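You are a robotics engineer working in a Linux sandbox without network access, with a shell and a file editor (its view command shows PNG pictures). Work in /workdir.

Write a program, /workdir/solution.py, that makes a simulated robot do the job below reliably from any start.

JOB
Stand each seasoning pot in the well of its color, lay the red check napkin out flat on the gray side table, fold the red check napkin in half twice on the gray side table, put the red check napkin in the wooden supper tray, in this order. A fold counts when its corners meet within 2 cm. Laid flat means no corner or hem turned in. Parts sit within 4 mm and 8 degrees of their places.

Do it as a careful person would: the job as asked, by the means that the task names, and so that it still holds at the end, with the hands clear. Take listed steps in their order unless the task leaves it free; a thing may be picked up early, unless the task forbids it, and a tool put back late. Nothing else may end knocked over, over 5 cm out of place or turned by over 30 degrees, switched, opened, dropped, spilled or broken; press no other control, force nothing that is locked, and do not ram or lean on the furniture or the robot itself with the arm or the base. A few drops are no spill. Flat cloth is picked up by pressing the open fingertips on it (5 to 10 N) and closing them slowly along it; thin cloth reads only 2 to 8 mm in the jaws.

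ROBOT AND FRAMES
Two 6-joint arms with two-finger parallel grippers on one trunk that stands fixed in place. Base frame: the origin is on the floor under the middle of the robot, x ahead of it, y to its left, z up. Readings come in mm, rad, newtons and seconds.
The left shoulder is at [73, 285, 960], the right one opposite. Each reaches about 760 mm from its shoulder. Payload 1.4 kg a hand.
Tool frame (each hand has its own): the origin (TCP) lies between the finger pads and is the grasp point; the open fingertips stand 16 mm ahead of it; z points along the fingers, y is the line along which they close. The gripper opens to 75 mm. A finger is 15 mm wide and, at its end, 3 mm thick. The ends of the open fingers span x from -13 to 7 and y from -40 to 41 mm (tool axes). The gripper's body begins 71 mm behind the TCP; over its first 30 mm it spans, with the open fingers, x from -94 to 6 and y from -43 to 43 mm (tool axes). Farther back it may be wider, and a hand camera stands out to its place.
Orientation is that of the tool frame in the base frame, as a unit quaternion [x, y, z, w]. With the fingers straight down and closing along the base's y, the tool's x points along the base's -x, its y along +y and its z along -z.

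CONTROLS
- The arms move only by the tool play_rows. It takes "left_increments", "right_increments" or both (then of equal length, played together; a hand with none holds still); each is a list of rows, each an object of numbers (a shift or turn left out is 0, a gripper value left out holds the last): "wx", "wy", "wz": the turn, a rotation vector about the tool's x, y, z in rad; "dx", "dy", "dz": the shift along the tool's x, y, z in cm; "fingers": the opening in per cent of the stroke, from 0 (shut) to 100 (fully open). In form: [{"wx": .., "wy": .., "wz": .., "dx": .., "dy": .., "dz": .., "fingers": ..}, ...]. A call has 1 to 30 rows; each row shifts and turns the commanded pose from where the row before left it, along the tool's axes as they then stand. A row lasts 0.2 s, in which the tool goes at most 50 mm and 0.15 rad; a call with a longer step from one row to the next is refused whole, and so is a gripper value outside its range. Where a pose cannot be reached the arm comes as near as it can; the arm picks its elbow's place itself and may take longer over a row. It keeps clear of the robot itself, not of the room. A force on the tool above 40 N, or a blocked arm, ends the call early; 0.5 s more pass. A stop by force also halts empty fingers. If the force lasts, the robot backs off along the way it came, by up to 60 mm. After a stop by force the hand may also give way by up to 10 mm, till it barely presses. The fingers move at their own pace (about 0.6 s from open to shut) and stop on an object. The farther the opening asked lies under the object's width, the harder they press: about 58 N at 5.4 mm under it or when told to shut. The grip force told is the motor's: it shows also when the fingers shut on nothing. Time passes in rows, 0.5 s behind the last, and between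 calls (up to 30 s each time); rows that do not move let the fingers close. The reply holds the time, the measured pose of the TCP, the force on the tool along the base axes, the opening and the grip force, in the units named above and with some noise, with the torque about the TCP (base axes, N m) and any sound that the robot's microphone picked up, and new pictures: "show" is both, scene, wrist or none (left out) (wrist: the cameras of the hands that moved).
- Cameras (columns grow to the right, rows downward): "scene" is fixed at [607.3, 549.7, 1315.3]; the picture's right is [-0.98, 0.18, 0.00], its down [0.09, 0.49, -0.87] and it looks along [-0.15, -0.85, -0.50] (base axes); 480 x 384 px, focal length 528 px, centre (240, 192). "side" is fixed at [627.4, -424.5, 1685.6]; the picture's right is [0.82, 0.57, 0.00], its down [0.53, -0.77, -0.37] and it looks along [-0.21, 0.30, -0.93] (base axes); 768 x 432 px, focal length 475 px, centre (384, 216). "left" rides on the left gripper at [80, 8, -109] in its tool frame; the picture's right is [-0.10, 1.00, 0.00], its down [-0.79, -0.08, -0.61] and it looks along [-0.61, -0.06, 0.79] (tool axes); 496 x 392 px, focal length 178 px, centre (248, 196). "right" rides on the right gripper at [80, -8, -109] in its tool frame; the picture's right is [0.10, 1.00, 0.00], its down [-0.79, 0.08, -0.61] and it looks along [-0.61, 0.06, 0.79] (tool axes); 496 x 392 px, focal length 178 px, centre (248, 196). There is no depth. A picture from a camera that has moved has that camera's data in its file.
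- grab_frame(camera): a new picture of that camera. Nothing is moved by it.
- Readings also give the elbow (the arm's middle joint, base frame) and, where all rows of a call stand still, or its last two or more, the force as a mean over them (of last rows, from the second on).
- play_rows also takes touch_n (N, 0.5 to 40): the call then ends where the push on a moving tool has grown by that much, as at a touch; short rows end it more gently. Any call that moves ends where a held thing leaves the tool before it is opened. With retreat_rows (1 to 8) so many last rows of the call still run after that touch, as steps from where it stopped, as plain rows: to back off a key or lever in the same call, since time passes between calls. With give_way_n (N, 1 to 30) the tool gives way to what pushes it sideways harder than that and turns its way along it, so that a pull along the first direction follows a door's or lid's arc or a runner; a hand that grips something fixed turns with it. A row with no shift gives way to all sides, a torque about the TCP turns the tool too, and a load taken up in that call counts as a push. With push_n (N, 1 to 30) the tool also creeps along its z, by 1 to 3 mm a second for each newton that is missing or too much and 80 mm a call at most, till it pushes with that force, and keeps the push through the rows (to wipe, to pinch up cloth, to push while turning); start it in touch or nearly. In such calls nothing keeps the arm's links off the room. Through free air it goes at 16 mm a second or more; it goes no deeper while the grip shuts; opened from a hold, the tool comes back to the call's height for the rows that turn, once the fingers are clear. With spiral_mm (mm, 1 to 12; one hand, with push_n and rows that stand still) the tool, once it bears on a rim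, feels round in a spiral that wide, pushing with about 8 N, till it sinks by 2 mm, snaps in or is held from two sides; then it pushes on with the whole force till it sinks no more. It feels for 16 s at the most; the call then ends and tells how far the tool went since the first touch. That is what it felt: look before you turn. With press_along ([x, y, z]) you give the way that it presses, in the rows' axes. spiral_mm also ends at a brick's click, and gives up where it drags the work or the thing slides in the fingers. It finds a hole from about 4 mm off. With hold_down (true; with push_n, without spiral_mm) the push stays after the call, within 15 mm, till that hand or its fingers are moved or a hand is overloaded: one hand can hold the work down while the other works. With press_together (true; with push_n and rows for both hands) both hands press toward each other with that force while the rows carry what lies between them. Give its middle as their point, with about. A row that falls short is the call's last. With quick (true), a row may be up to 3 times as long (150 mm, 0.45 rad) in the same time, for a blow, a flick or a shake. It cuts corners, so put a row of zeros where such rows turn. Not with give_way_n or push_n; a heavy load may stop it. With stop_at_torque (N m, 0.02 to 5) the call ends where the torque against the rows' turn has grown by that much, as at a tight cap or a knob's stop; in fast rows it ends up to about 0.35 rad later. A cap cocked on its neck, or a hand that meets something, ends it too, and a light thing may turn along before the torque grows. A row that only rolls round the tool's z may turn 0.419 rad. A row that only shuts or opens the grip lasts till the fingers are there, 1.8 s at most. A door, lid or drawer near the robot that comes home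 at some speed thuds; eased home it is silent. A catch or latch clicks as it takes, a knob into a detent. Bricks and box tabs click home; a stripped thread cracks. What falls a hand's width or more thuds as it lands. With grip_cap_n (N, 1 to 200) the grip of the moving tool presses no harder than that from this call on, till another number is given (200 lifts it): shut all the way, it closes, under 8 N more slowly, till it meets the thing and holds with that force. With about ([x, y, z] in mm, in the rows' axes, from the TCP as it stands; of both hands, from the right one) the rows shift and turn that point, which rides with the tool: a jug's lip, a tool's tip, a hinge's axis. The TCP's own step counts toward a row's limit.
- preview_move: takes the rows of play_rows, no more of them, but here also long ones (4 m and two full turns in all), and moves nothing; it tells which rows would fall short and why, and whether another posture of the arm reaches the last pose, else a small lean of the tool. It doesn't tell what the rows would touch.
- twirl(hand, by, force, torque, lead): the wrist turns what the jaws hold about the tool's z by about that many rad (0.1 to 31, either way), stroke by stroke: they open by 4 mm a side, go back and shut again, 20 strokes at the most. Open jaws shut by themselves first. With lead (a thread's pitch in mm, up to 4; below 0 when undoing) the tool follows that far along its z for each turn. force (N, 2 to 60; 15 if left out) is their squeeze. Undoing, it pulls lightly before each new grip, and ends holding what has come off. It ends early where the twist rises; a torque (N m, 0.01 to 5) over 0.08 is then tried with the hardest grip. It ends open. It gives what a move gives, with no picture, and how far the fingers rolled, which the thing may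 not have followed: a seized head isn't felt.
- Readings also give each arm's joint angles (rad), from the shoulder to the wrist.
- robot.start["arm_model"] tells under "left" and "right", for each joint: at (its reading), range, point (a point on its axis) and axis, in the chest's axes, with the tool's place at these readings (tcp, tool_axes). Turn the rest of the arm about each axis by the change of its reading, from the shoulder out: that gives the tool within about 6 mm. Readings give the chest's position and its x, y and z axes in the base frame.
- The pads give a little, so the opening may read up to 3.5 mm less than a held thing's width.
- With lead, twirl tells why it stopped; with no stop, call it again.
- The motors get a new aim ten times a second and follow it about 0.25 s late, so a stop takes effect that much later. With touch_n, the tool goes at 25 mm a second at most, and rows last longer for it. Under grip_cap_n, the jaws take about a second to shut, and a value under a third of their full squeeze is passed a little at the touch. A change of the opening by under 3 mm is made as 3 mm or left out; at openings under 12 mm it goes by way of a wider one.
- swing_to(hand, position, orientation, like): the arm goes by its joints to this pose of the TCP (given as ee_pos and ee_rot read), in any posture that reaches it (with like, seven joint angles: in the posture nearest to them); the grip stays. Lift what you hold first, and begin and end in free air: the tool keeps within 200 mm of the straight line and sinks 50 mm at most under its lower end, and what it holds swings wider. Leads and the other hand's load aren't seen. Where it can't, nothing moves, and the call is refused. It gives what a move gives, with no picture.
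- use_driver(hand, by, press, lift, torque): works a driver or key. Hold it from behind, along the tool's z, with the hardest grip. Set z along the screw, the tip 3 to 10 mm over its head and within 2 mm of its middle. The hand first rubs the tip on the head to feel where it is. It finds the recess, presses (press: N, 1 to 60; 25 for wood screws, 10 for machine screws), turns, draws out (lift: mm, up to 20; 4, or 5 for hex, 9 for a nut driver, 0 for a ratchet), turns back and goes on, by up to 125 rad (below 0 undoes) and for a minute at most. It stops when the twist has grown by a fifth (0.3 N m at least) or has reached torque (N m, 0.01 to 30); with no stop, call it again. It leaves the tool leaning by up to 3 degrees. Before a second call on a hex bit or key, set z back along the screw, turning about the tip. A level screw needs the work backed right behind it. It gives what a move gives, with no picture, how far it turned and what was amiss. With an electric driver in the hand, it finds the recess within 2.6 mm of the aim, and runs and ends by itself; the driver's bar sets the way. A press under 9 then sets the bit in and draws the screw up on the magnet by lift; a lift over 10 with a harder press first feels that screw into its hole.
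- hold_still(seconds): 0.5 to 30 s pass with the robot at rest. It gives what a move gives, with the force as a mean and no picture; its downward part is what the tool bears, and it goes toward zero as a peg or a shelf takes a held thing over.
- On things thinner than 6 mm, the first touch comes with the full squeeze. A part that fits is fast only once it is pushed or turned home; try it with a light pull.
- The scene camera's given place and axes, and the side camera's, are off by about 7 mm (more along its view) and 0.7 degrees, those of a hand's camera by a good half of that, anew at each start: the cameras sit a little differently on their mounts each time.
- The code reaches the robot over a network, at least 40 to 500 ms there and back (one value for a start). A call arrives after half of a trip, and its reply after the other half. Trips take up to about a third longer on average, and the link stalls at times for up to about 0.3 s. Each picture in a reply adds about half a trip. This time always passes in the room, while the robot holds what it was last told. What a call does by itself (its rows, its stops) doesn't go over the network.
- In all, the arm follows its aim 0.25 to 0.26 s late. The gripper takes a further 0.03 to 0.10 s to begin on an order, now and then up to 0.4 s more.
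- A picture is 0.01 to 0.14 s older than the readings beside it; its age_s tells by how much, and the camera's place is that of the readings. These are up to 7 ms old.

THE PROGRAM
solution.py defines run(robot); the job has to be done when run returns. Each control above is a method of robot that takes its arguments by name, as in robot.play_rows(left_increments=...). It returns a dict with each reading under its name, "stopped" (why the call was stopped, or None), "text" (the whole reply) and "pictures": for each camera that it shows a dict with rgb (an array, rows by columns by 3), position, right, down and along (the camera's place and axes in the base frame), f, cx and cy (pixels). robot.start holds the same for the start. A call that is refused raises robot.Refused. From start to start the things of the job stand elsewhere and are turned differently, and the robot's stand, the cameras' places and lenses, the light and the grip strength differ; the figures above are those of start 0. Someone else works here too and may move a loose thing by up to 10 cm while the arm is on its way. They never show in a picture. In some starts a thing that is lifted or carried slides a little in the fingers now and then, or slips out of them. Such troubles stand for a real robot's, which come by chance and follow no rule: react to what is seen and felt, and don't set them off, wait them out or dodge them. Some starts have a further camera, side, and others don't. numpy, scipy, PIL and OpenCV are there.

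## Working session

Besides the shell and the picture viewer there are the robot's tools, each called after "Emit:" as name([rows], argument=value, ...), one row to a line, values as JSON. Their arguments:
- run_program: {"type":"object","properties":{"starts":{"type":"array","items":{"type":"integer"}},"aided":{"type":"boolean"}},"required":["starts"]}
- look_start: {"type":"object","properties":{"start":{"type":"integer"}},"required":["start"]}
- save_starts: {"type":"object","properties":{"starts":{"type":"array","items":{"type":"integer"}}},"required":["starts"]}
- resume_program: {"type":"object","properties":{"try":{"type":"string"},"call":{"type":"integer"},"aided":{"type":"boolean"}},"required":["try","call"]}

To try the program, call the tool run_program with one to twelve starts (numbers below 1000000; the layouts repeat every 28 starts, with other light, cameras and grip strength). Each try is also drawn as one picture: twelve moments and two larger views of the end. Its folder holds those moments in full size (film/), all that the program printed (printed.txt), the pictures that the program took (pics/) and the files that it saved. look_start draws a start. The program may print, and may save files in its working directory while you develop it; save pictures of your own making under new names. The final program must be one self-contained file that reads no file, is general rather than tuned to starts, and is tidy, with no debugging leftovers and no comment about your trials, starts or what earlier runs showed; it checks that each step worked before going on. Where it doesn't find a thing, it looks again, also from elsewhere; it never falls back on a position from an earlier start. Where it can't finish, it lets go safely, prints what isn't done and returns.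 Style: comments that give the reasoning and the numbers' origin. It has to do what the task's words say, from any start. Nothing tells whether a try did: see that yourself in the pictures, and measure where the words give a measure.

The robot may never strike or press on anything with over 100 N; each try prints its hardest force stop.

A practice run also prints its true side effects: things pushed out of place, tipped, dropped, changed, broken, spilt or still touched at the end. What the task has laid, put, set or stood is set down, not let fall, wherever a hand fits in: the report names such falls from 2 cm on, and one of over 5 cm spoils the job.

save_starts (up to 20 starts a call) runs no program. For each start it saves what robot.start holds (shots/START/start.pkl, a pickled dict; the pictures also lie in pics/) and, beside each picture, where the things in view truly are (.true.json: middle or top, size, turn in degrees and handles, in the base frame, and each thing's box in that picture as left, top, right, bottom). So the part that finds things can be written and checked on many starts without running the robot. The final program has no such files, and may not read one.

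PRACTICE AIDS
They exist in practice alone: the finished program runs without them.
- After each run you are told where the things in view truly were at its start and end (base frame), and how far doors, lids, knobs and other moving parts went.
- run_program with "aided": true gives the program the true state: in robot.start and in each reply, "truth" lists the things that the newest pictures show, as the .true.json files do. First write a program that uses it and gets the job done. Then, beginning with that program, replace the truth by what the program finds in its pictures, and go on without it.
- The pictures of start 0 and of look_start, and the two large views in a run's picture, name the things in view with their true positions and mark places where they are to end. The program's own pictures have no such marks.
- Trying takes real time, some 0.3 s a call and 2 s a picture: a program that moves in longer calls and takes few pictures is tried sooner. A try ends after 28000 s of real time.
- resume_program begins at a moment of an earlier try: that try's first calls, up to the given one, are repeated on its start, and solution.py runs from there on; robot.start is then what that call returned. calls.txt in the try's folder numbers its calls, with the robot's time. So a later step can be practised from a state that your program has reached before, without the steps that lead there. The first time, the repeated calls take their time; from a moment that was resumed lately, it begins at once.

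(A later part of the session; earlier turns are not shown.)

```bash
cd /workdir; wc -l src/*.py dev/e50.py dev/devtools.py dev/cloth3.py; cat src/75_spread.py
```

```text
   195 src/10_geometry.py
   101 src/20_view.py
   232 src/30_calib.py
   245 src/40_rig.py
   167 src/50_potsight.py
   182 src/55_pots.py
   193 src/60_clothsight.py
   300 src/70_clothmoves.py
   275 src/75_spread.py
   194 src/80_fold.py
    35 dev/e50.py
    53 dev/devtools.py
    45 dev/cloth3.py
  2217 total


# ------------------------------------------------------- spreading the napkin
FREE_MIDDLES = (313, 335, 352)   # y of the napkin's middle: between the tray and the neighbours, or more to the left
HANG_Z = 1040.0           # the napkin's length over the table
LEAST_SPAN = 85.0         # between two pinches, which only hands that lean apart can manage
CORNER_INSET = 55.0       # a pinch nearer to a corner leaves it curled
STROKE = 62.0             # the cloth in a pinch's ridge, and on from there towards the corner
# The ways of the fingertips (x, height) that lay a hanging napkin down. Held by a hem, it is drawn over
# the table's edge, which irons it. A heap is laid towards the robot, so that what hung free lies beyond.
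HEM_LAYING = ((-262, 297), (-258, 215), (-228, 140), (-170, 80), (-100, 42), (-35, 20), (10, 12), (34, 6))
HEAP_LAYING = ((50, 297), (60, 215), (15, 175), (-60, 125), (-125, 60), (-170, 12))


def survey_cloth(rig):
    """These views cover the free table from both sides, without the hand in the way."""
    views = []
    rig.park_both()
    rig.grip({hand: 75 for hand in SIDE})
    for hand, tour in (("left", [(-20, 410, -15)]), ("right", [(-150, 300, 5), (-40, 280, 10), (70, 320, 15)])):
        poses = [rig.vantage(hand, place(rig.room, [x, y, TABLE_Z]), 960, heading, 0) for x, y, heading in tour]
        views += [rig.look_from(hand, pose) for pose in poses if pose]
        rig.park(hand)
    return Sight(views, place(rig.room, [-290, 100, 0]), place(rig.room, [WALLS[0], 520, 0]), CLOTH_Z - 1)


class Hold:
    """Two points to pinch, on the napkin's side `out`. Once it has been laid down by them,
    its side towards the bearing `tidy` is the one most likely to lie in the open."""

    def __init__(self, merit, points, out, on_hem, tidy):
        self.merit, self.out, self.on_hem, self.tidy = merit, unit(at(out, 0)), on_hem, tidy
        self.points = [at(point, CLOTH_Z) for point in points]
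        self.middle = np.mean(self.points, 0)
        self.wide = on_hem and np.linalg.norm(points[1] - points[0]) > 160


def hem_holds(rig, sight):
    """Holds on hems that lie in the open, as far apart as these can be followed."""
    for patch in sight.patches:
        for k, hem in enumerate(patch.hems):
            if len(hem) < 2:
                continue
            out = unit(np.mean([STEPS[k] @ patch.nodes[index][1] for index in hem], 0))
            along = np.array([-out[1], out[0]])
            line, ends = [patch.nodes[index][0] for index in hem], np.zeros(2)
            corners, whole = np.zeros((2, 2), bool)
            for i, sign in enumerate((-1, 1)):
                step, side = STEPS[(k + sign) % 4], patch.hems[(k + sign) % 4]
                last = max(hem, key=lambda index: step @ index)
                missing = step @ np.subtract(side[0], last) if len(side) > 1 else -1
                corners[i] = 0 <= missing < 5
                if corners[i]:
                    ends[i] = sign * patch.nodes[last][0] @ along + CHECK * (1 + missing) - CORNER_INSET
                    whole[i] = all(patch.shows(sight, last + (missing + 0.5) * step + STEPS[k] / 2, way) for way in (step, STEPS[k]))
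                else:
                    line += list(sight.outline(patch.nodes[last][0] + CHECK * out, sign * along, out) - CHECK * out)
                    ends[i] = max(sign * along @ point for point in line) - 12
            # A short straight edge without a corner may as well be a fold.
            if not corners.any() and len(hem) < 10:
                continue
            if not corners.all():
                ends += corners * np.clip(135 - ends.sum(), 0, 12)
                ends -= ~corners * max(ends.sum() - (CHECK * CHECKS - 2 * CORNER_INSET), 0) / (~corners).sum()
            line = np.array(sorted(line, key=lambda point: point @ along))
            points = np.array([s * along + np.interp(s, line @ along, line @ out) * out for s in ends * [-1, 1]])
            if ends.sum() < LEAST_SPAN or len(on_table(rig, points)) < 2:
                continue
            # A true corner leaves the hem below it tidy, and the left hem is easier to take next than the right one.
            merit = 60 + 7 * len(hem) + ends.sum() + (corners + 0.7 * whole) @ [20, 38]
            if corners.all() and patch.steps_across(STEPS[k - 1]) == CHECKS - 2:
                merit += 40 + 40 * whole.sum()
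            if len(patch.hems[k - 2]) > 7 and patch.steps_across(STEPS[k]) < CHECKS - 2:
                merit -= 70   # this hem or the opposite one is a fold
            yield Hold(merit, points, out, True, 180 if corners[0] == corners[1] else 90 if corners[1] else -90)


def heap_holds(rig, sight, inset):
    """Holds on any two ends of whatever lies there."""
    cloth = footprint(rig, sight)
    ends = [cloth[abs(s - s.max() + inset) < 19].mean(0) for s in circle(16) @ cloth.T]
    for i, j in zip(*np.triu_indices(16, 4)):
        across = np.cross(UP, at(ends[j] - ends[i], 0))
        if j - i <= 12 and np.linalg.norm(across) > LEAST_SPAN and abs(unit(across)[0]) > 0.5:
            out = (ends[i] + ends[j]) / 2 - cloth.mean(0)
            yield Hold(0.5 * np.linalg.norm(across), (ends[i], ends[j]), out, False, 0)


def pair(middle, line, width, **options):
    """A station with both hands on a level line of this bearing, from the right hand to the left one."""
    return Station({hand: middle + SIDE[hand] * width / 2 * towards(line) for hand in SIDE},
                   rot_z(np.radians(line - 90)), **options)


class Spreading:
    """Lifting the napkin by a hold, stretching it, and laying it down with its middle at this y."""

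    def __init__(self, rig, hold, y):
        self.rig, self.hold, self.y = rig, hold, y
        self.care = 1 if hold.on_hem else 0.03
        self.across = 90 + np.degrees(rig.room[2])
        left = np.cross(UP, hold.out) if hold.on_hem else towards(self.across)
        self.tips = dict(zip(SIDE, sorted(hold.points, key=lambda point: -point @ left)))

    def hanging(self, width):
        return pair(place(self.rig.room, [-110, self.y, HANG_Z]), self.across, width, care=0.4 * self.care)

    def lifting(self, tips):
        """The napkin is peeled off the table before it is turned, since dragging it sideways would roll it up."""
        middle, chord = (tips["left"] + tips["right"]) / 2, tips["left"] - tips["right"]
        line, width, top = bearing(chord), np.linalg.norm(chord), self.hanging(0).tips["left"]
        peel = -self.hold.out if self.hold.on_hem else (top - middle) / 100
        points = [at(middle + back * peel, z) for back, z in ((0, 810), (20, 890), (45, 965), (70, HANG_Z))]
        turned = [pair(point, line, width, care=0.4 * self.care) for point in points]
        turned += [pair(points[-1] + s * (top - points[-1]), line + s * wrap(self.across - line), width, care=0.4 * self.care)
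                   for s in (1 / 3, 2 / 3)]
        return turned + [self.hanging(width)]

    def laying(self, width):
        strokes = {hand: SIDE[hand] * STROKE * towards(self.across) for hand in SIDE}
        return [pair(place(self.rig.room, [x, self.y, CLOTH_Z + z]), self.across, width, care=self.care * (0.4 + ramp(z, 200, 50)),
                     strokes=strokes if z < 8 and self.hold.wide else ())
                for x, z in (HEM_LAYING if self.hold.on_hem else HEAP_LAYING)]

    def plan(self):
        """Plan the whole way, and return its cost."""
        chord = self.tips["left"] - self.tips["right"]
        plan = abs(wrap(self.across - bearing(chord))) < 105 and plan_way(   # the arms cannot cross
            self.rig, taking(self.tips, rot_z(np.radians(bearing(chord) - 90)), self.care) + self.lifting(self.tips)
            + self.laying(np.linalg.norm(chord)), PINCH_OPENING)
        cost, self.way = plan or (BARRED, None)
        return cost

    def pull_taut(self):
        """Move the hands apart until they lag, which they do by 1 mm for each newton. Returns their span."""
        rig, width = self.rig, span(self.rig)
        while width < 330 and width - span(rig) < 7 and all(holds_cloth(rig, hand) for hand in SIDE):
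            width += 12
            plan = plan_way(rig, [self.hanging(width)], 10, held=True)
            if not plan:
                break
            follow(rig, plan[1], step=12)
        LOG('   taut', round(width), round(span(rig)), rig.opening('left'), rig.opening('right'))
        return span(rig) - 3

    def run(self, sight):
        """False if the napkin could not be taken by this hold."""
        rig, hold = self.rig, self.hold
        tips = take(rig, self.way[:2], sight if hold.on_hem else None, -8 * hold.on_hem * hold.out)
        if not tips:
            return False
        up = self.lifting(tips)
        way = held_way(rig, up + self.laying(np.linalg.norm(tips["left"] - tips["right"])), PINCH_OPENING)
        if not way:
            let_go(rig, SIDE)
            return False
        follow(rig, way[:len(up)], step=25)
        width = self.pull_taut()
        DEBUG_LOOK(rig, 'taut')
        if not all(holds_cloth(rig, hand) for hand in SIDE):
            raise Trouble("the napkin has slipped")
        downs = (held_way(rig, self.laying(narrower), PINCH_OPENING) for narrower in np.arange(width, 70, -25))
        follow(rig, next(filter(None, downs), way[len(up):]), step=15)
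        DEBUG_LOOK(rig, 'low')
        if hold.wide:
            # One hand smooths its corner while the other one holds the hem.
            unpinch(rig, "right", -STROKE * towards(self.across))
            press_cloth(rig, ["right"], [{}] * 3, 10, hold_down=True)
            unpinch(rig, "left", STROKE * towards(self.across))
            withdraw(rig, SIDE)
        else:
            let_go(rig, SIDE)
        return True


def span(rig):
    return np.linalg.norm(tip(rig, "left") - tip(rig, "right"))


class Spreader:
    """Opens the napkin step by step, and keeps in mind what the earlier steps have shown."""

    def __init__(self, rig):
        self.rig = rig
        self.favour = np.zeros(3)   # towards the side that is likely to be tidy
        self.missed = []            # holds that could not be taken
        self.most, self.whim = 0, 0

    def options(self, sight):
        """Holds and their merits, the best first. When the best ones have not helped, chance gets a say."""
        count = len(sight.patches[0].nodes) if sight.patches else 0
        self.whim = 0 if count > self.most + 10 or not self.most else min(self.whim + 15, 70)
        self.most = max(self.most, count, 1)
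        holds = [hold for part in [sight] + sight.parts for hold in hem_holds(self.rig, part)]
        holds += heap_holds(self.rig, sight, 31 + 6 * min(len(self.missed), 3))
        # Several views may show the same hem, which shall not get several chances.
        luck = self.whim * self.rig.dice.normal(0, [1, 1, 0])
        options = [(hold.merit + (self.favour + luck) @ hold.out + self.rig.dice.normal(0, self.whim / 3), hold) for hold in holds
                   if all(np.linalg.norm(hold.middle - other.middle) > 18 for other in self.missed)]
        return sorted(options, key=lambda option: -option[0])[:30]

    def step(self, sight):
        rig = self.rig
        options, best = self.options(sight), (-np.inf, None)
        for merit, hold in options:
            # The left hand takes the napkin's right side only at full stretch and twisted.
            merit -= 170 * hold.wide * ramp(hold.out[1], -0.55, -0.8)
            for y in FREE_MIDDLES if merit - 10 > best[0] else ():
                spreading = Spreading(rig, hold, y)
                cost = spreading.plan()
                if cost < BARRED and merit - 0.6 * cost > best[0]:
                    best = merit - 0.6 * cost, spreading
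                if cost < 70:
                    break
        LOG('   options', [(round(m), round(bearing(h.out)), h.wide) for m, h in options[:6]], 'best', best[0], 'whim', self.whim)
        if options and options[0][1].on_hem and options[0][0] - 150 > best[0] and self.present(sight, options[0][1]):
            return
        spreading = best[1]
        if not spreading:
            LOG('OP fetch')
            self.missed = []
            fetch(rig, sight)
            return
        hold = spreading.hold
        LOG('OP', 'wide' if hold.wide else 'hem' if hold.on_hem else 'heap', round(bearing(hold.out)), round(hold.merit), spreading.y, [within(rig.room, p)[:2].round().tolist() for p in hold.points])
        if spreading.run(sight):
            self.favour, self.missed = 70 * towards(hold.tidy), []
        else:
            LOG('OP miss')
            self.missed.append(hold)

    def present(self, sight, hold):
        """Turn a good hem that is hard to reach to the far or the left side. False if that cannot be done."""
        side = wrap(bearing(hold.out) - 45)
        turn = np.clip(np.clip(side, -42, 42) - side, -95, 95)
        centre, goal = hold.middle - CHECK * (CHECKS / 2 - 1) * hold.out, place(self.rig.room, [-100, 320, CLOTH_Z])
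        LOG('OP swivel', round(bearing(hold.out)), round(turn), round(hold.merit))
        if abs(turn) + np.linalg.norm(goal - centre) < 25 or not swivel(
                self.rig, sight, 90 - turn / 2 + np.array([0, 35, -35]), centre, turn, goal):
            return False
        self.favour, self.missed, self.most = 130 * towards(bearing(hold.out) + turn), [], 0
        return True


def fetch(rig, sight):
    """Draw the napkin, by its leading part, to where both hands reach it."""
    cloth = footprint(rig, sight)
    shift = place(rig.room, [-110, FREE_MIDDLES[0], 0]) - at(cloth.mean(0), 0)
    point = at(cloth[cloth @ shift[:2] >= np.percentile(cloth @ shift[:2], 40)].mean(0), CLOTH_Z)
    ends = [point + 60 * UP, point + shift + 60 * UP, point + shift + 25 * unit(shift) + 15 * UP]
    way = cheapest(plan_way(rig, taking({hand: point}, np.eye(3), 0.02) + [Station({hand: end}, np.eye(3), 0.02) for end in ends],
                            PINCH_OPENING) for hand in SIDE)
    if not way or not take(rig, way[:1]):
        return False
    follow(rig, way[1:])
    let_go(rig, way[0])
    return True


def set_down(rig):
    """After any trouble with the napkin: bring it down on the free table with one hand, and park both."""
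    holding = [hand for hand in SIDE if holds_cloth(rig, hand)]
    for hand in SIDE:
        if hand not in holding[-1:]:
            let_go(rig, [hand])
            rig.park(hand)
    for hand in holding[-1:]:
        start, end = tip(rig, hand), place(rig.room, [-130, FREE_MIDDLES[0] + 60 * SIDE[hand], CLOTH_Z + 15])
        points = [at(start, max(start[2], 900)), at(end + [120, 0, 0], max(start[2], 900)), end + [70, 0, 90], end]
        way = held_way(rig, [Station({hand: point}, np.eye(3), 0.02) for point in points], PINCH_OPENING)
        if not way:
            raise Trouble("there is no way to set the napkin down")
        follow(rig, way)
        let_go(rig, [hand])
        rig.park(hand)
```

```bash
cd /workdir; cat src/70_clothmoves.py; cat dev/e50.py; cat dev/cloth3.py
```

```text
# ------------------------------------------------------------- handling cloth
TABLE_FRONT = -250.0      # in the room's frame, as are all places below
TIP = np.array([6.0, 0, 16])   # the end of the fingers' edge that touches first when the hand leans
CLOTH_Z = TABLE_Z + 3
# The orientations a hand may take, as heading, lean and tilt in the frame of the cloth it holds.
# The ridge that a pinch raises runs along that frame's x at the headings 0 and 180.
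ANGLE_GRID = np.mgrid[-180:180:15, 4:69:8, -45:46:15].reshape(3, -1).T
TURNS = np.array([aim(heading, lean) @ rot_x(np.radians(tilt)) for heading, lean, tilt in ANGLE_GRID])
HOVER = 80.0   # over the cloth, where a hand is clear of any heap
PINCH_OPENING, RIDGE_OPENING = 44.0, 73.0
BARRED = 1e4   # the cost of what cannot be done


def degrees_between(A, B):
    """The angles between all orientations of one stack and all of another."""
    return np.degrees(np.arccos(np.clip((A.reshape(-1, 9) @ B.reshape(-1, 9).T - 1) / 2, -1, 1)))


def tip(rig, hand):
    p, R = rig.tool(hand)
    return p + R @ TIP


def tip_pose(point, R):
    return point - R @ TIP, R


class Station:
    """A point on the way of one or both hands: where their fingertips are, how the cloth between
    the fingers is turned, and how much it matters that they don't twist it. The hands in `strokes` bear
    on the table, and need room along a straight stroke from there: upwards for a pinch, which takes
    both fingertips, or sideways for smoothing, which takes the one that goes ahead."""

    def __init__(self, tips, frame, care=1.0, strokes=()):
        self.tips, self.frame, self.care, self.strokes = tips, frame, care, dict(strokes)

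    def choices(self, rig, hand, opening, margin):
        """The orientations that the arm reaches and that have room, their costs, and the arm's balls."""
        stroke, across = self.strokes.get(hand, np.zeros(3)), TURNS[:, :, 1] @ self.frame.T
        if stroke[2]:
            k = np.flatnonzero((ANGLE_GRID[:, 2] == 0) & (ANGLE_GRID[:, 1] > 10))
        else:
            k, opening = np.flatnonzero((across @ stroke) * across[:, 2] < 1), 25
        points = [self.tips[hand] + s * self.strokes[hand] for s in (1, 0.5) if hand in self.strokes] + [self.tips[hand]]
        for point in points:
            p, R = tip_pose(point, self.frame @ TURNS[k])
            q = posture(hand, p - rig.cal.shift(hand, R), R)[0] - rig.cal.joint_error(hand, HOME_JOINTS)
            slack = np.minimum(q - JOINT_MIN, JOINT_MAX - q).min(1)
            reached = slack > 0.06 + margin / 150
            k, slack = k[reached], slack[reached]
        poses = [tip_pose(point, self.frame @ TURNS[k]) for point in points]
        gap = np.min([np.minimum(rig.clearance(hand, pose, opening), over_work(rig, hand_points(hand, pose, opening)))
                      for pose in poses], 0)
        twist, _, tilt = np.degrees(np.arcsin(TURNS[k, :, 1].T.clip(-1, 1)))
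        lean = (ANGLE_GRID[k, 1] - 12) / 30
        cost = self.care * ((twist / 20) ** 2 + (tilt / 35) ** 2) + lean ** 2 + 5 * ramp(slack, 0.35, 0.08) + 4 * ramp(gap, 16, 4)
        balls = np.concatenate([arm_balls(hand, pose) for pose in poses[::-1]], -2)
        return poses[0][1][gap > 4], cost[gap > 4], balls[gap > 4]


def over_work(rig, points):
    """The least gap between a hand's points and the tray's walls or, but for the fingers, the table."""
    u, v, z = np.moveaxis(within(rig.cal.tray, points), -1, 0)
    outside = np.maximum(abs(u) - TRAY_HALF[0], abs(v) - TRAY_HALF[1])
    inside = np.minimum(BAY_HALF[0] - abs(u - BAY[0]), BAY_HALF[1] - abs(v))
    return np.minimum(np.max([outside, inside, z - TRAY_RIM_Z], 0).min(-1), z[..., FINGER_POINTS:].min(-1) - CLOTH_Z)


def plan_way(rig, stations, opening, held=False, margin=0):
    """The cost and each hand's poses at all stations; None if there is no such way.
    With `held`, the way goes on from the hands' present orientations.

    Each hand's cheapest chain of orientations is found by dynamic programming. The hands take
    turns at it, each keeping clear of the other's last chain."""
    choices = {}
    for i in np.argsort([not station.strokes for station in stations], kind="stable"):
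        for hand in stations[i].tips:
            choices[hand, i] = stations[i].choices(rig, hand, opening, margin)
            if not len(choices[hand, i][0]):
                return None
    hands, chosen, costs = list(stations[-1].tips), {}, {}
    for hand in hands * len(hands):
        total, before, back = np.zeros(1), rig.goal(hand)[1][None] if held else None, {}
        for i in [i for i, station in enumerate(stations) if hand in station.tips]:
            R, cost, balls = choices[hand, i]
            other = OTHER[hand], i
            if other in choices:
                # At first the other hand is only known to need room round its fingertips.
                theirs = choices[other][2]
                gap = gap_between(balls, theirs[chosen[other]] if other in chosen else theirs[0, :1] + [0, 0, 30, 15]) - margin
                cost = cost + 2 * ramp(gap, 15, 0) + np.maximum(-gap, 0) + BARRED * (gap < -6)
            turn = np.zeros((1, len(R))) if before is None else degrees_between(before, R)
            ways = total[:, None] + (turn / 25) ** 2 + BARRED * (turn > 55)
            back[i], total, before = ways.argmin(0), ways.min(0) + cost, R
        k, costs[hand] = total.argmin(), total.min()
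        for i in reversed(back):
            chosen[hand, i], k = k, back[i][k]
    if max(costs.values()) > BARRED:
        return None
    return sum(costs.values()), [{hand: tip_pose(point, choices[hand, i][0][chosen[hand, i]])
                                  for hand, point in station.tips.items()} for i, station in enumerate(stations)]


def taking(tips, frame, care):
    """The stations for pinching these points, one hand after the other. The hand that holds already may lean aside."""
    stations, holding = [], {}
    for hand, point in tips.items():
        stations.append(Station({**holding, hand: point}, frame, 2 * care, {hand: HOVER * UP}))
        holding[hand] = point + 10 * UP
    return stations


def paths(way):
    return {hand: [poses[hand] for poses in way] for hand in way[0]}


def held_way(rig, stations, opening):
    """A way on from here for what the hands hold, which the robot itself agrees with; or None."""
    for margin in (0, 12, 24):
        plan = plan_way(rig, stations, opening, True, margin)
        if plan and rig.allows(paths(plan[1])):
            return plan[1]
    return None


def follow(rig, way, step=20):
    """Go through these poses. If the cloth slips from one hand, the other still has to set it down."""
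    while way:
        stopped = rig.move(paths(way), step=step)
        if not stopped:
            return
        if "left the tool" not in stopped:
            raise Trouble(stopped)
        far = [sum(np.linalg.norm(rig.tool(hand)[0] - poses[hand][0]) for hand in poses) for poses in way]
        way = way[min(np.argmin(far) + 1, len(way) - 1):]


def press_way(hand, point, R):
    """Leaning fingers skid outwards under a push straight down; a push that leans back as much doesn't."""
    out = outward(hand, point)
    return unit(-UP - sum(d * np.tan(share * np.arcsin(R[:, 2] @ d)) for d, share in ((out, 0.8), (np.cross(UP, out), 0.4))))


def press_cloth(rig, hands, rows, newtons, **options):
    """Play the same rows with these hands while they press on the table. Returns why they stopped early, or None."""
    turns = [rig.tool(hand)[1] for hand in hands]
    ways = [press_way(hand, tip(rig, hand), R) for hand, R in zip(hands, turns)]
    return rig.play({hand: rows for hand in hands}, push_n=-newtons * np.mean(ways, 0)[2],
                    press_along=unit(sum(way @ R for way, R in zip(ways, turns))).tolist(), **options)


def holds_cloth(rig, hand):
    return 0.4 < rig.opening(hand) < 15   # empty fingers read 0, one thickness about 1


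def touch(rig, hand, point, R, opening, newtons):
    """From above, press the open fingertips on this point of the cloth."""
    way = press_way(hand, point, R)
    near = tip_pose(point + 5 * way / way[2], R)
    rig.go({hand: [(near[0] + 25 * UP, R)]}, opening=opening)
    rig.go({hand: [near]}, step=12)
    rig.settle(hand, near, 1.5)
    press_cloth(rig, [hand], [{}] * 5, newtons)
    # The soft wrist comes to rest askew, and a finger that bears harder would drag the cloth from under the other.
    tilts = []
    for _ in range(4):
        R = rig.tool(hand)[1]
        tilt = np.arcsin(R[2, 1])
        tilts.append(np.degrees(tilt))
        if abs(tilt) < np.radians(0.25):
            break
        turn = -tilt * np.cross(R[:, 1], UP) @ R
        press_cloth(rig, [hand], [dict(zip(("wx", "wy", "wz"), turn.clip(-0.08, 0.08))), {}], newtons, about=TIP.tolist())
    LOG('   pressed', hand, within(rig.room, point)[:2], ANGLES(R), tip(rig, hand) - point, 'tilts', np.array(tilts), rig.reading[hand + '_moment'])


def work_fingers(rig, hands, opening, stride, newtons=None):
    """Bring the fingers to this opening by `stride` mm a row, pressing on the table if `newtons` is given.
    Cloth that buckles between them may pass for a thing that has left them, which ends the call."""
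    for _ in range(4):
        start = min(max(rig.opening(hand) for hand in hands), 75)
        rows = [{"fingers": mm / 0.75} for mm in np.linspace(start, opening, 2 + int(abs(start - opening) / stride))[1:]]
        if not (press_cloth(rig, hands, rows, newtons) if newtons else rig.play({hand: rows for hand in hands})):
            return


def pinch(rig, hand, point, R, inward):
    """Press the fingertips on the cloth, shut them and lift a little. True if they hold it.
    The second attempt is firmer, and is made `inward` of the first."""
    for again in (0, 1):
        touch(rig, hand, point + again * inward, R, PINCH_OPENING + 6 * again, 6 + 3 * again)
        work_fingers(rig, [hand], 0, 12, 6 + 3 * again)
        rig.move({hand: [tip_pose(tip(rig, hand) + 8 * UP, R)]}, step=10)
        LOG('   pinched', tip(rig, hand) - point, 'w', rig.opening(hand), 't', rig.reading['t'])
        if holds_cloth(rig, hand):
            return True
    return False


def take(rig, way, sight=None, inward=np.zeros(3)):
    """Pinch the cloth as planned by `taking`. With the `sight` that the plan rests on, each hand first looks
    from close by where its point really is. Returns the points taken; if one hand fails, both
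    let go, and it returns None."""
    hands = list(way[-1])
    turns = {hand: poses[hand][1] for hand, poses in zip(hands, way)}
    points = {hand: poses[hand][0] + poses[hand][1] @ TIP for hand, poses in zip(hands, way)}
    for hand in hands[::-1] if sight else ():
        rig.travel(hand, tip_pose(points[hand] + HOVER * UP, turns[hand]), opening=PINCH_OPENING)
        shift, misfit = sight.shift_in(rig.look(hand), points[hand])
        LOG('   close', hand, shift[:2], round(misfit, 2))
        if misfit < 0.2:   # flat cloth matches to 0.05; what stands up does not match at all
            points[hand] = points[hand] + shift
        if hand != hands[0]:
            rig.park(hand)
    for i, hand in enumerate(hands):
        if i:
            follow(rig, [{hands[0]: tip_pose(points[hands[0]] + 10 * UP, way[1][hands[0]][1])}])
        rig.travel(hand, tip_pose(points[hand] + HOVER * UP, turns[hand]), opening=PINCH_OPENING)
        if not (rig.allows({hand: [tip_pose(points[hand], turns[hand])]}) and pinch(rig, hand, points[hand], turns[hand], inward)):
            let_go(rig, hands[i::-1])
            return None
    return points


def let_go(rig, hands, opening=36):
    rig.grip({hand: opening for hand in hands})
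    withdraw(rig, hands)


def unpinch(rig, hand, stroke):
    """Press, ease the grip and slide along `stroke`, which draws the pinch's ridge flat."""
    press_cloth(rig, [hand], [{}] * 4, 5)
    slide = dict(zip(("dx", "dy", "dz"), stroke @ rig.tool(hand)[1] / 120))
    press_cloth(rig, [hand], [{"fingers": 14 / 0.75}] + 12 * [slide], 4)


def withdraw(rig, hands):
    """Draw open fingers back along themselves, and up."""
    for hand in hands:
        p, R = rig.tool(hand)
        ways = [[(first, R), (at(first - back * outward(hand, p), max(first[2], 835)), R)]
                for first in (p - 25 * R[:, 2] + 10 * UP, p + 30 * UP) for back in (0, 25, 60, -25)]
        rig.go({hand: max(ways, key=lambda way: min(min(rig.slack(hand, pose), rig.clearance(hand, pose, rig.opening(hand)) / 30, 0.1)
                                                    for pose in way))}, step=20)


def footprint(rig, sight):
    """Points of the table that have cloth on them. What stands up also hides the table behind it,
    but another piece of table in each view."""
    solid = np.all([(part.reddish > 0) | (part.seen < 1) for part in [sight] + sight.parts], 0)
    return on_table(rig, sight.xy[solid & (sight.cloth > 0)])


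def on_table(rig, points):
    return points[within(rig.room, np.c_[points, 0 * points[:, 0]])[:, 0] > TABLE_FRONT + 14]


def slide_way(rig, pins, centre, turn, goal):
    """The plan for sliding the napkin by these points, so that `centre` comes to `goal` and it turns by so many degrees."""
    line = bearing(pins["left"] - pins["right"])
    return plan_way(rig, [
        Station({hand: centre + s * (goal - centre) + rot_z(np.radians(s * turn)) @ (p - centre) for hand, p in pins.items()},
                rot_z(np.radians(line + s * turn)), 0.5) for s in np.linspace(0, 1, 3 + int(abs(turn) / 20))], 10)


def slide(rig, way):
    """The cloth clings to two shut fingertips, and its layers to each other, better than to the table."""
    depth = {}
    for hand, (p, R) in way[0].items():
        rig.travel(hand, (p + 70 * UP, R), opening=0)
        rig.go({hand: [(p + 8 * UP, R)]}, step=12)
        rig.settle(hand, (p + 8 * UP, R), 1.5)
        press_cloth(rig, [hand], [{}] * 6, 4)
        depth[hand] = CLOTH_Z - tip(rig, hand)[2] + 5   # the arm's give makes a steady push of this
        rig.move({hand: [(p + 15 * UP, R)]}, step=10)
    LOG('   slide', [(within(rig.room, p + R @ TIP)[:2].round().tolist(), ANGLES(R)) for p, R in way[0].values()], depth)
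    follow(rig, [{hand: (p - depth[hand] * UP, R) for hand, (p, R) in poses.items()} for poses in way], step=8)
    # The soft arms lag behind under the table's friction.
    for _ in range(2):
        follow(rig, [{hand: (rig.goal(hand)[0] + at(p - rig.tool(hand)[0], 0), R) for hand, (p, R) in way[-1].items()}], step=5)
    LOG('   lag', [(way[-1][hand][0] - rig.tool(hand)[0]) for hand in SIDE])
    withdraw(rig, SIDE)
    return True


def swivel(rig, sight, lines, centre, turn, goal):
    """Slide the napkin by its ends in one of the directions `lines`. False if that is out of reach."""
    inner = on_table(rig, sight.xy[cv2.erode(sight.cloth, disc(45), borderValue=0) > 0])
    pairs = [{hand: at(inner[(SIDE[hand] * inner @ towards(line)[:2]).argmax()], CLOTH_Z) for hand in SIDE}
             for line in lines if len(inner)]
    way = cheapest(slide_way(rig, pins, centre, turn, goal) for pins in pairs if np.linalg.norm(pins["left"] - pins["right"]) > 110)
    return way and slide(rig, way)


def cheapest(plans):
    plans = [plan for plan in plans if plan]
    LOG('   plans', [round(plan[0]) for plan in plans])
    return min(plans, key=lambda plan: plan[0])[1] if plans else None
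CAL_RUN = None
LIMIT = 2300
def DEBUG_SYM(rig, tag):
    c = within(rig.room, TRUE(rig) + [3, 0, 0]) - [0, 0, 740] if tag != 'up' else 0
    if tag != 'up': LOG('  ', tag, 'w', rig.opening('left'), rig.opening('right'), 'tips', *[within(rig.room, tip(rig, h)) - [0, 0, 740] for h in SIDE], c.round().astype(int).tolist())
    if tag in ('down',): rig.look('left'); rig.look('right')
def state(rig, sight):
    c = rig.corners; D = np.linalg.norm(c[:, None] - c[None], axis=2); d = np.sort(D[np.triu_indices(4, 1)])
    p = sight.patches[0] if sight.patches else None
    if lies_flat(sight): return 'flat', d[0]
    if p and d[5] < 55 and 0.2 < rig.open < 0.33 and len(p.nodes) > 40: return 'square', d[5]
    if p and d[1] < 40 and d[2] > 260 and rig.open > 0.44 and len(p.nodes) > 120:
        return 'strip' if p.steps_across(p.frame(0)[1]) > 13 else 'across', d[1]
    return 'open', rig.open if d[5] > 80 else d[5]
def run(robot):
    rig = dev_start(robot); spreader = Spreader(rig); hist = []
    while True:
        try:
            sight = survey_cloth(rig); CORN(rig, 'op%d' % len(hist)); kind, value = state(rig, sight)
            hist.append(f'{kind[:2]}{value:.0f}' if value > 1 else str(value)); LOG('STATE', kind, value, [len(p.nodes) for p in sight.patches][:3])
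            if time.time() - T0 > LIMIT + 900 * (kind != 'open'): break
            if kind != 'open': spreader = Spreader(rig)
            if kind in ('flat', 'strip'): fold(rig, Sheet(sight))
            elif kind == 'across': turn_strip(rig, sight)
            elif kind == 'square':
                if to_tray(rig, sight):
                    rig.look_from('right', rig.vantage('right', place(rig.room, BAY), 930, 0, 5)); hist.append(CORN(rig, 'tray'))
                    rig.look_from('right', rig.vantage('right', place(rig.room, BAY + [40, 0, 0]), 930, 10, 10)); rig.park('right')
                break
            else: spreader.step(sight)
        except Trouble as e:
            LOG('TROUBLE', e); hist.append('(' + str(e)[:40] + ')')
            try: set_down(rig)
            except Trouble as e: hist.append('END ' + str(e)); break
    print(*hist)


def W(rig, x, y, z): return place(rig.room, [x, y, z])
def NAP(rig, tag=''):
    t = {t['name']: t for t in LAST_TRUTH[0] or [] if 'centre' in t}.get('red check napkin')
    if t is None: LOG('   NAP', tag, None); return
    c = np.array(t['own_corners'], float); rig.corners = c; rig.open = t.get('lies_open') or 0
    LOG('NAP', tag, 'view', _n[0], (c - at(rig.room, 0)).round().astype(int).tolist(), t.get('lies_open'), t.get('top_z'), 'sides', np.linalg.norm(c - np.roll(c, 1, 0), axis=1).round().astype(int).tolist(), 't', rig.reading['t'], 'real', round(time.time() - T0), 'call', _calls[0])
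    return c
def DEBUG_LOOK(rig, tag):
    rig.look('scene'); NAP(rig, tag)
_calls = [0]
def dev_start(robot):
    rig = dev_rig(robot)
    if robot.start['t'] == 0:
        try: seat_pots(rig)
        except Trouble as e: print('POTS', e)
        rig.park('right')
        pickle.dump((rig.cal.state, rig.cal.cov, rig.fixed), open(f'/workdir/cache/{START}.pkl', 'wb'))
    rig.handled = None; rig.grip({'right': 75}, grip_cap_n=200)
    LOG('CLOTH'); return rig

def CORN(rig, tag):
    c = NAP(rig, tag)
    if c is None: return 'none'
    D = np.linalg.norm(c[:, None] - c[None], axis=2); d = np.sort(D[np.triu_indices(4, 1)])
    return d.round().astype(int).tolist()
def FLAT(rig):
    c = rig.corners
    return rig.open > 0.95 and np.linalg.norm(c - np.roll(c, 1, 0), axis=1).min() > 281
def NEXT(specs):
    f = '/workdir/cache/counter'; k = int(open(f).read()); open(f, 'w').write(str(k + 1)); LOG('SPEC', k); return specs[k % len(specs)]
def TRUE(rig, hand='scene'):
    g = rig.robot.grab_frame(camera=hand)
    return np.array([t for t in g['truth'] if t['name'] == 'red check napkin'][0]['own_corners'], float)
def edge_pinch(rig, hand, edge, inw, R, d, newtons):
    opening = d + 14
    p = edge + (d - opening / 2) * inw
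    rig.travel(hand, tip_pose(p + 50 * UP, R), opening=opening)
    touch(rig, hand, p, R, opening, newtons)
    s = np.sign(R[:, 1] @ inw); n = 4
    press_cloth(rig, hand, [{"fingers": f / .75, 'dy': s * opening / n / 20} for f in np.linspace(opening, 0, n + 1)[1:]], newtons)
    p = at(tip(rig, hand), CLOTH_Z); rig.move({hand: [tip_pose(p + 8 * UP, R)]}, step=10)
    LOG('   edge', hand, rig.opening(hand), p - edge); rig.look(hand)
    return p
```

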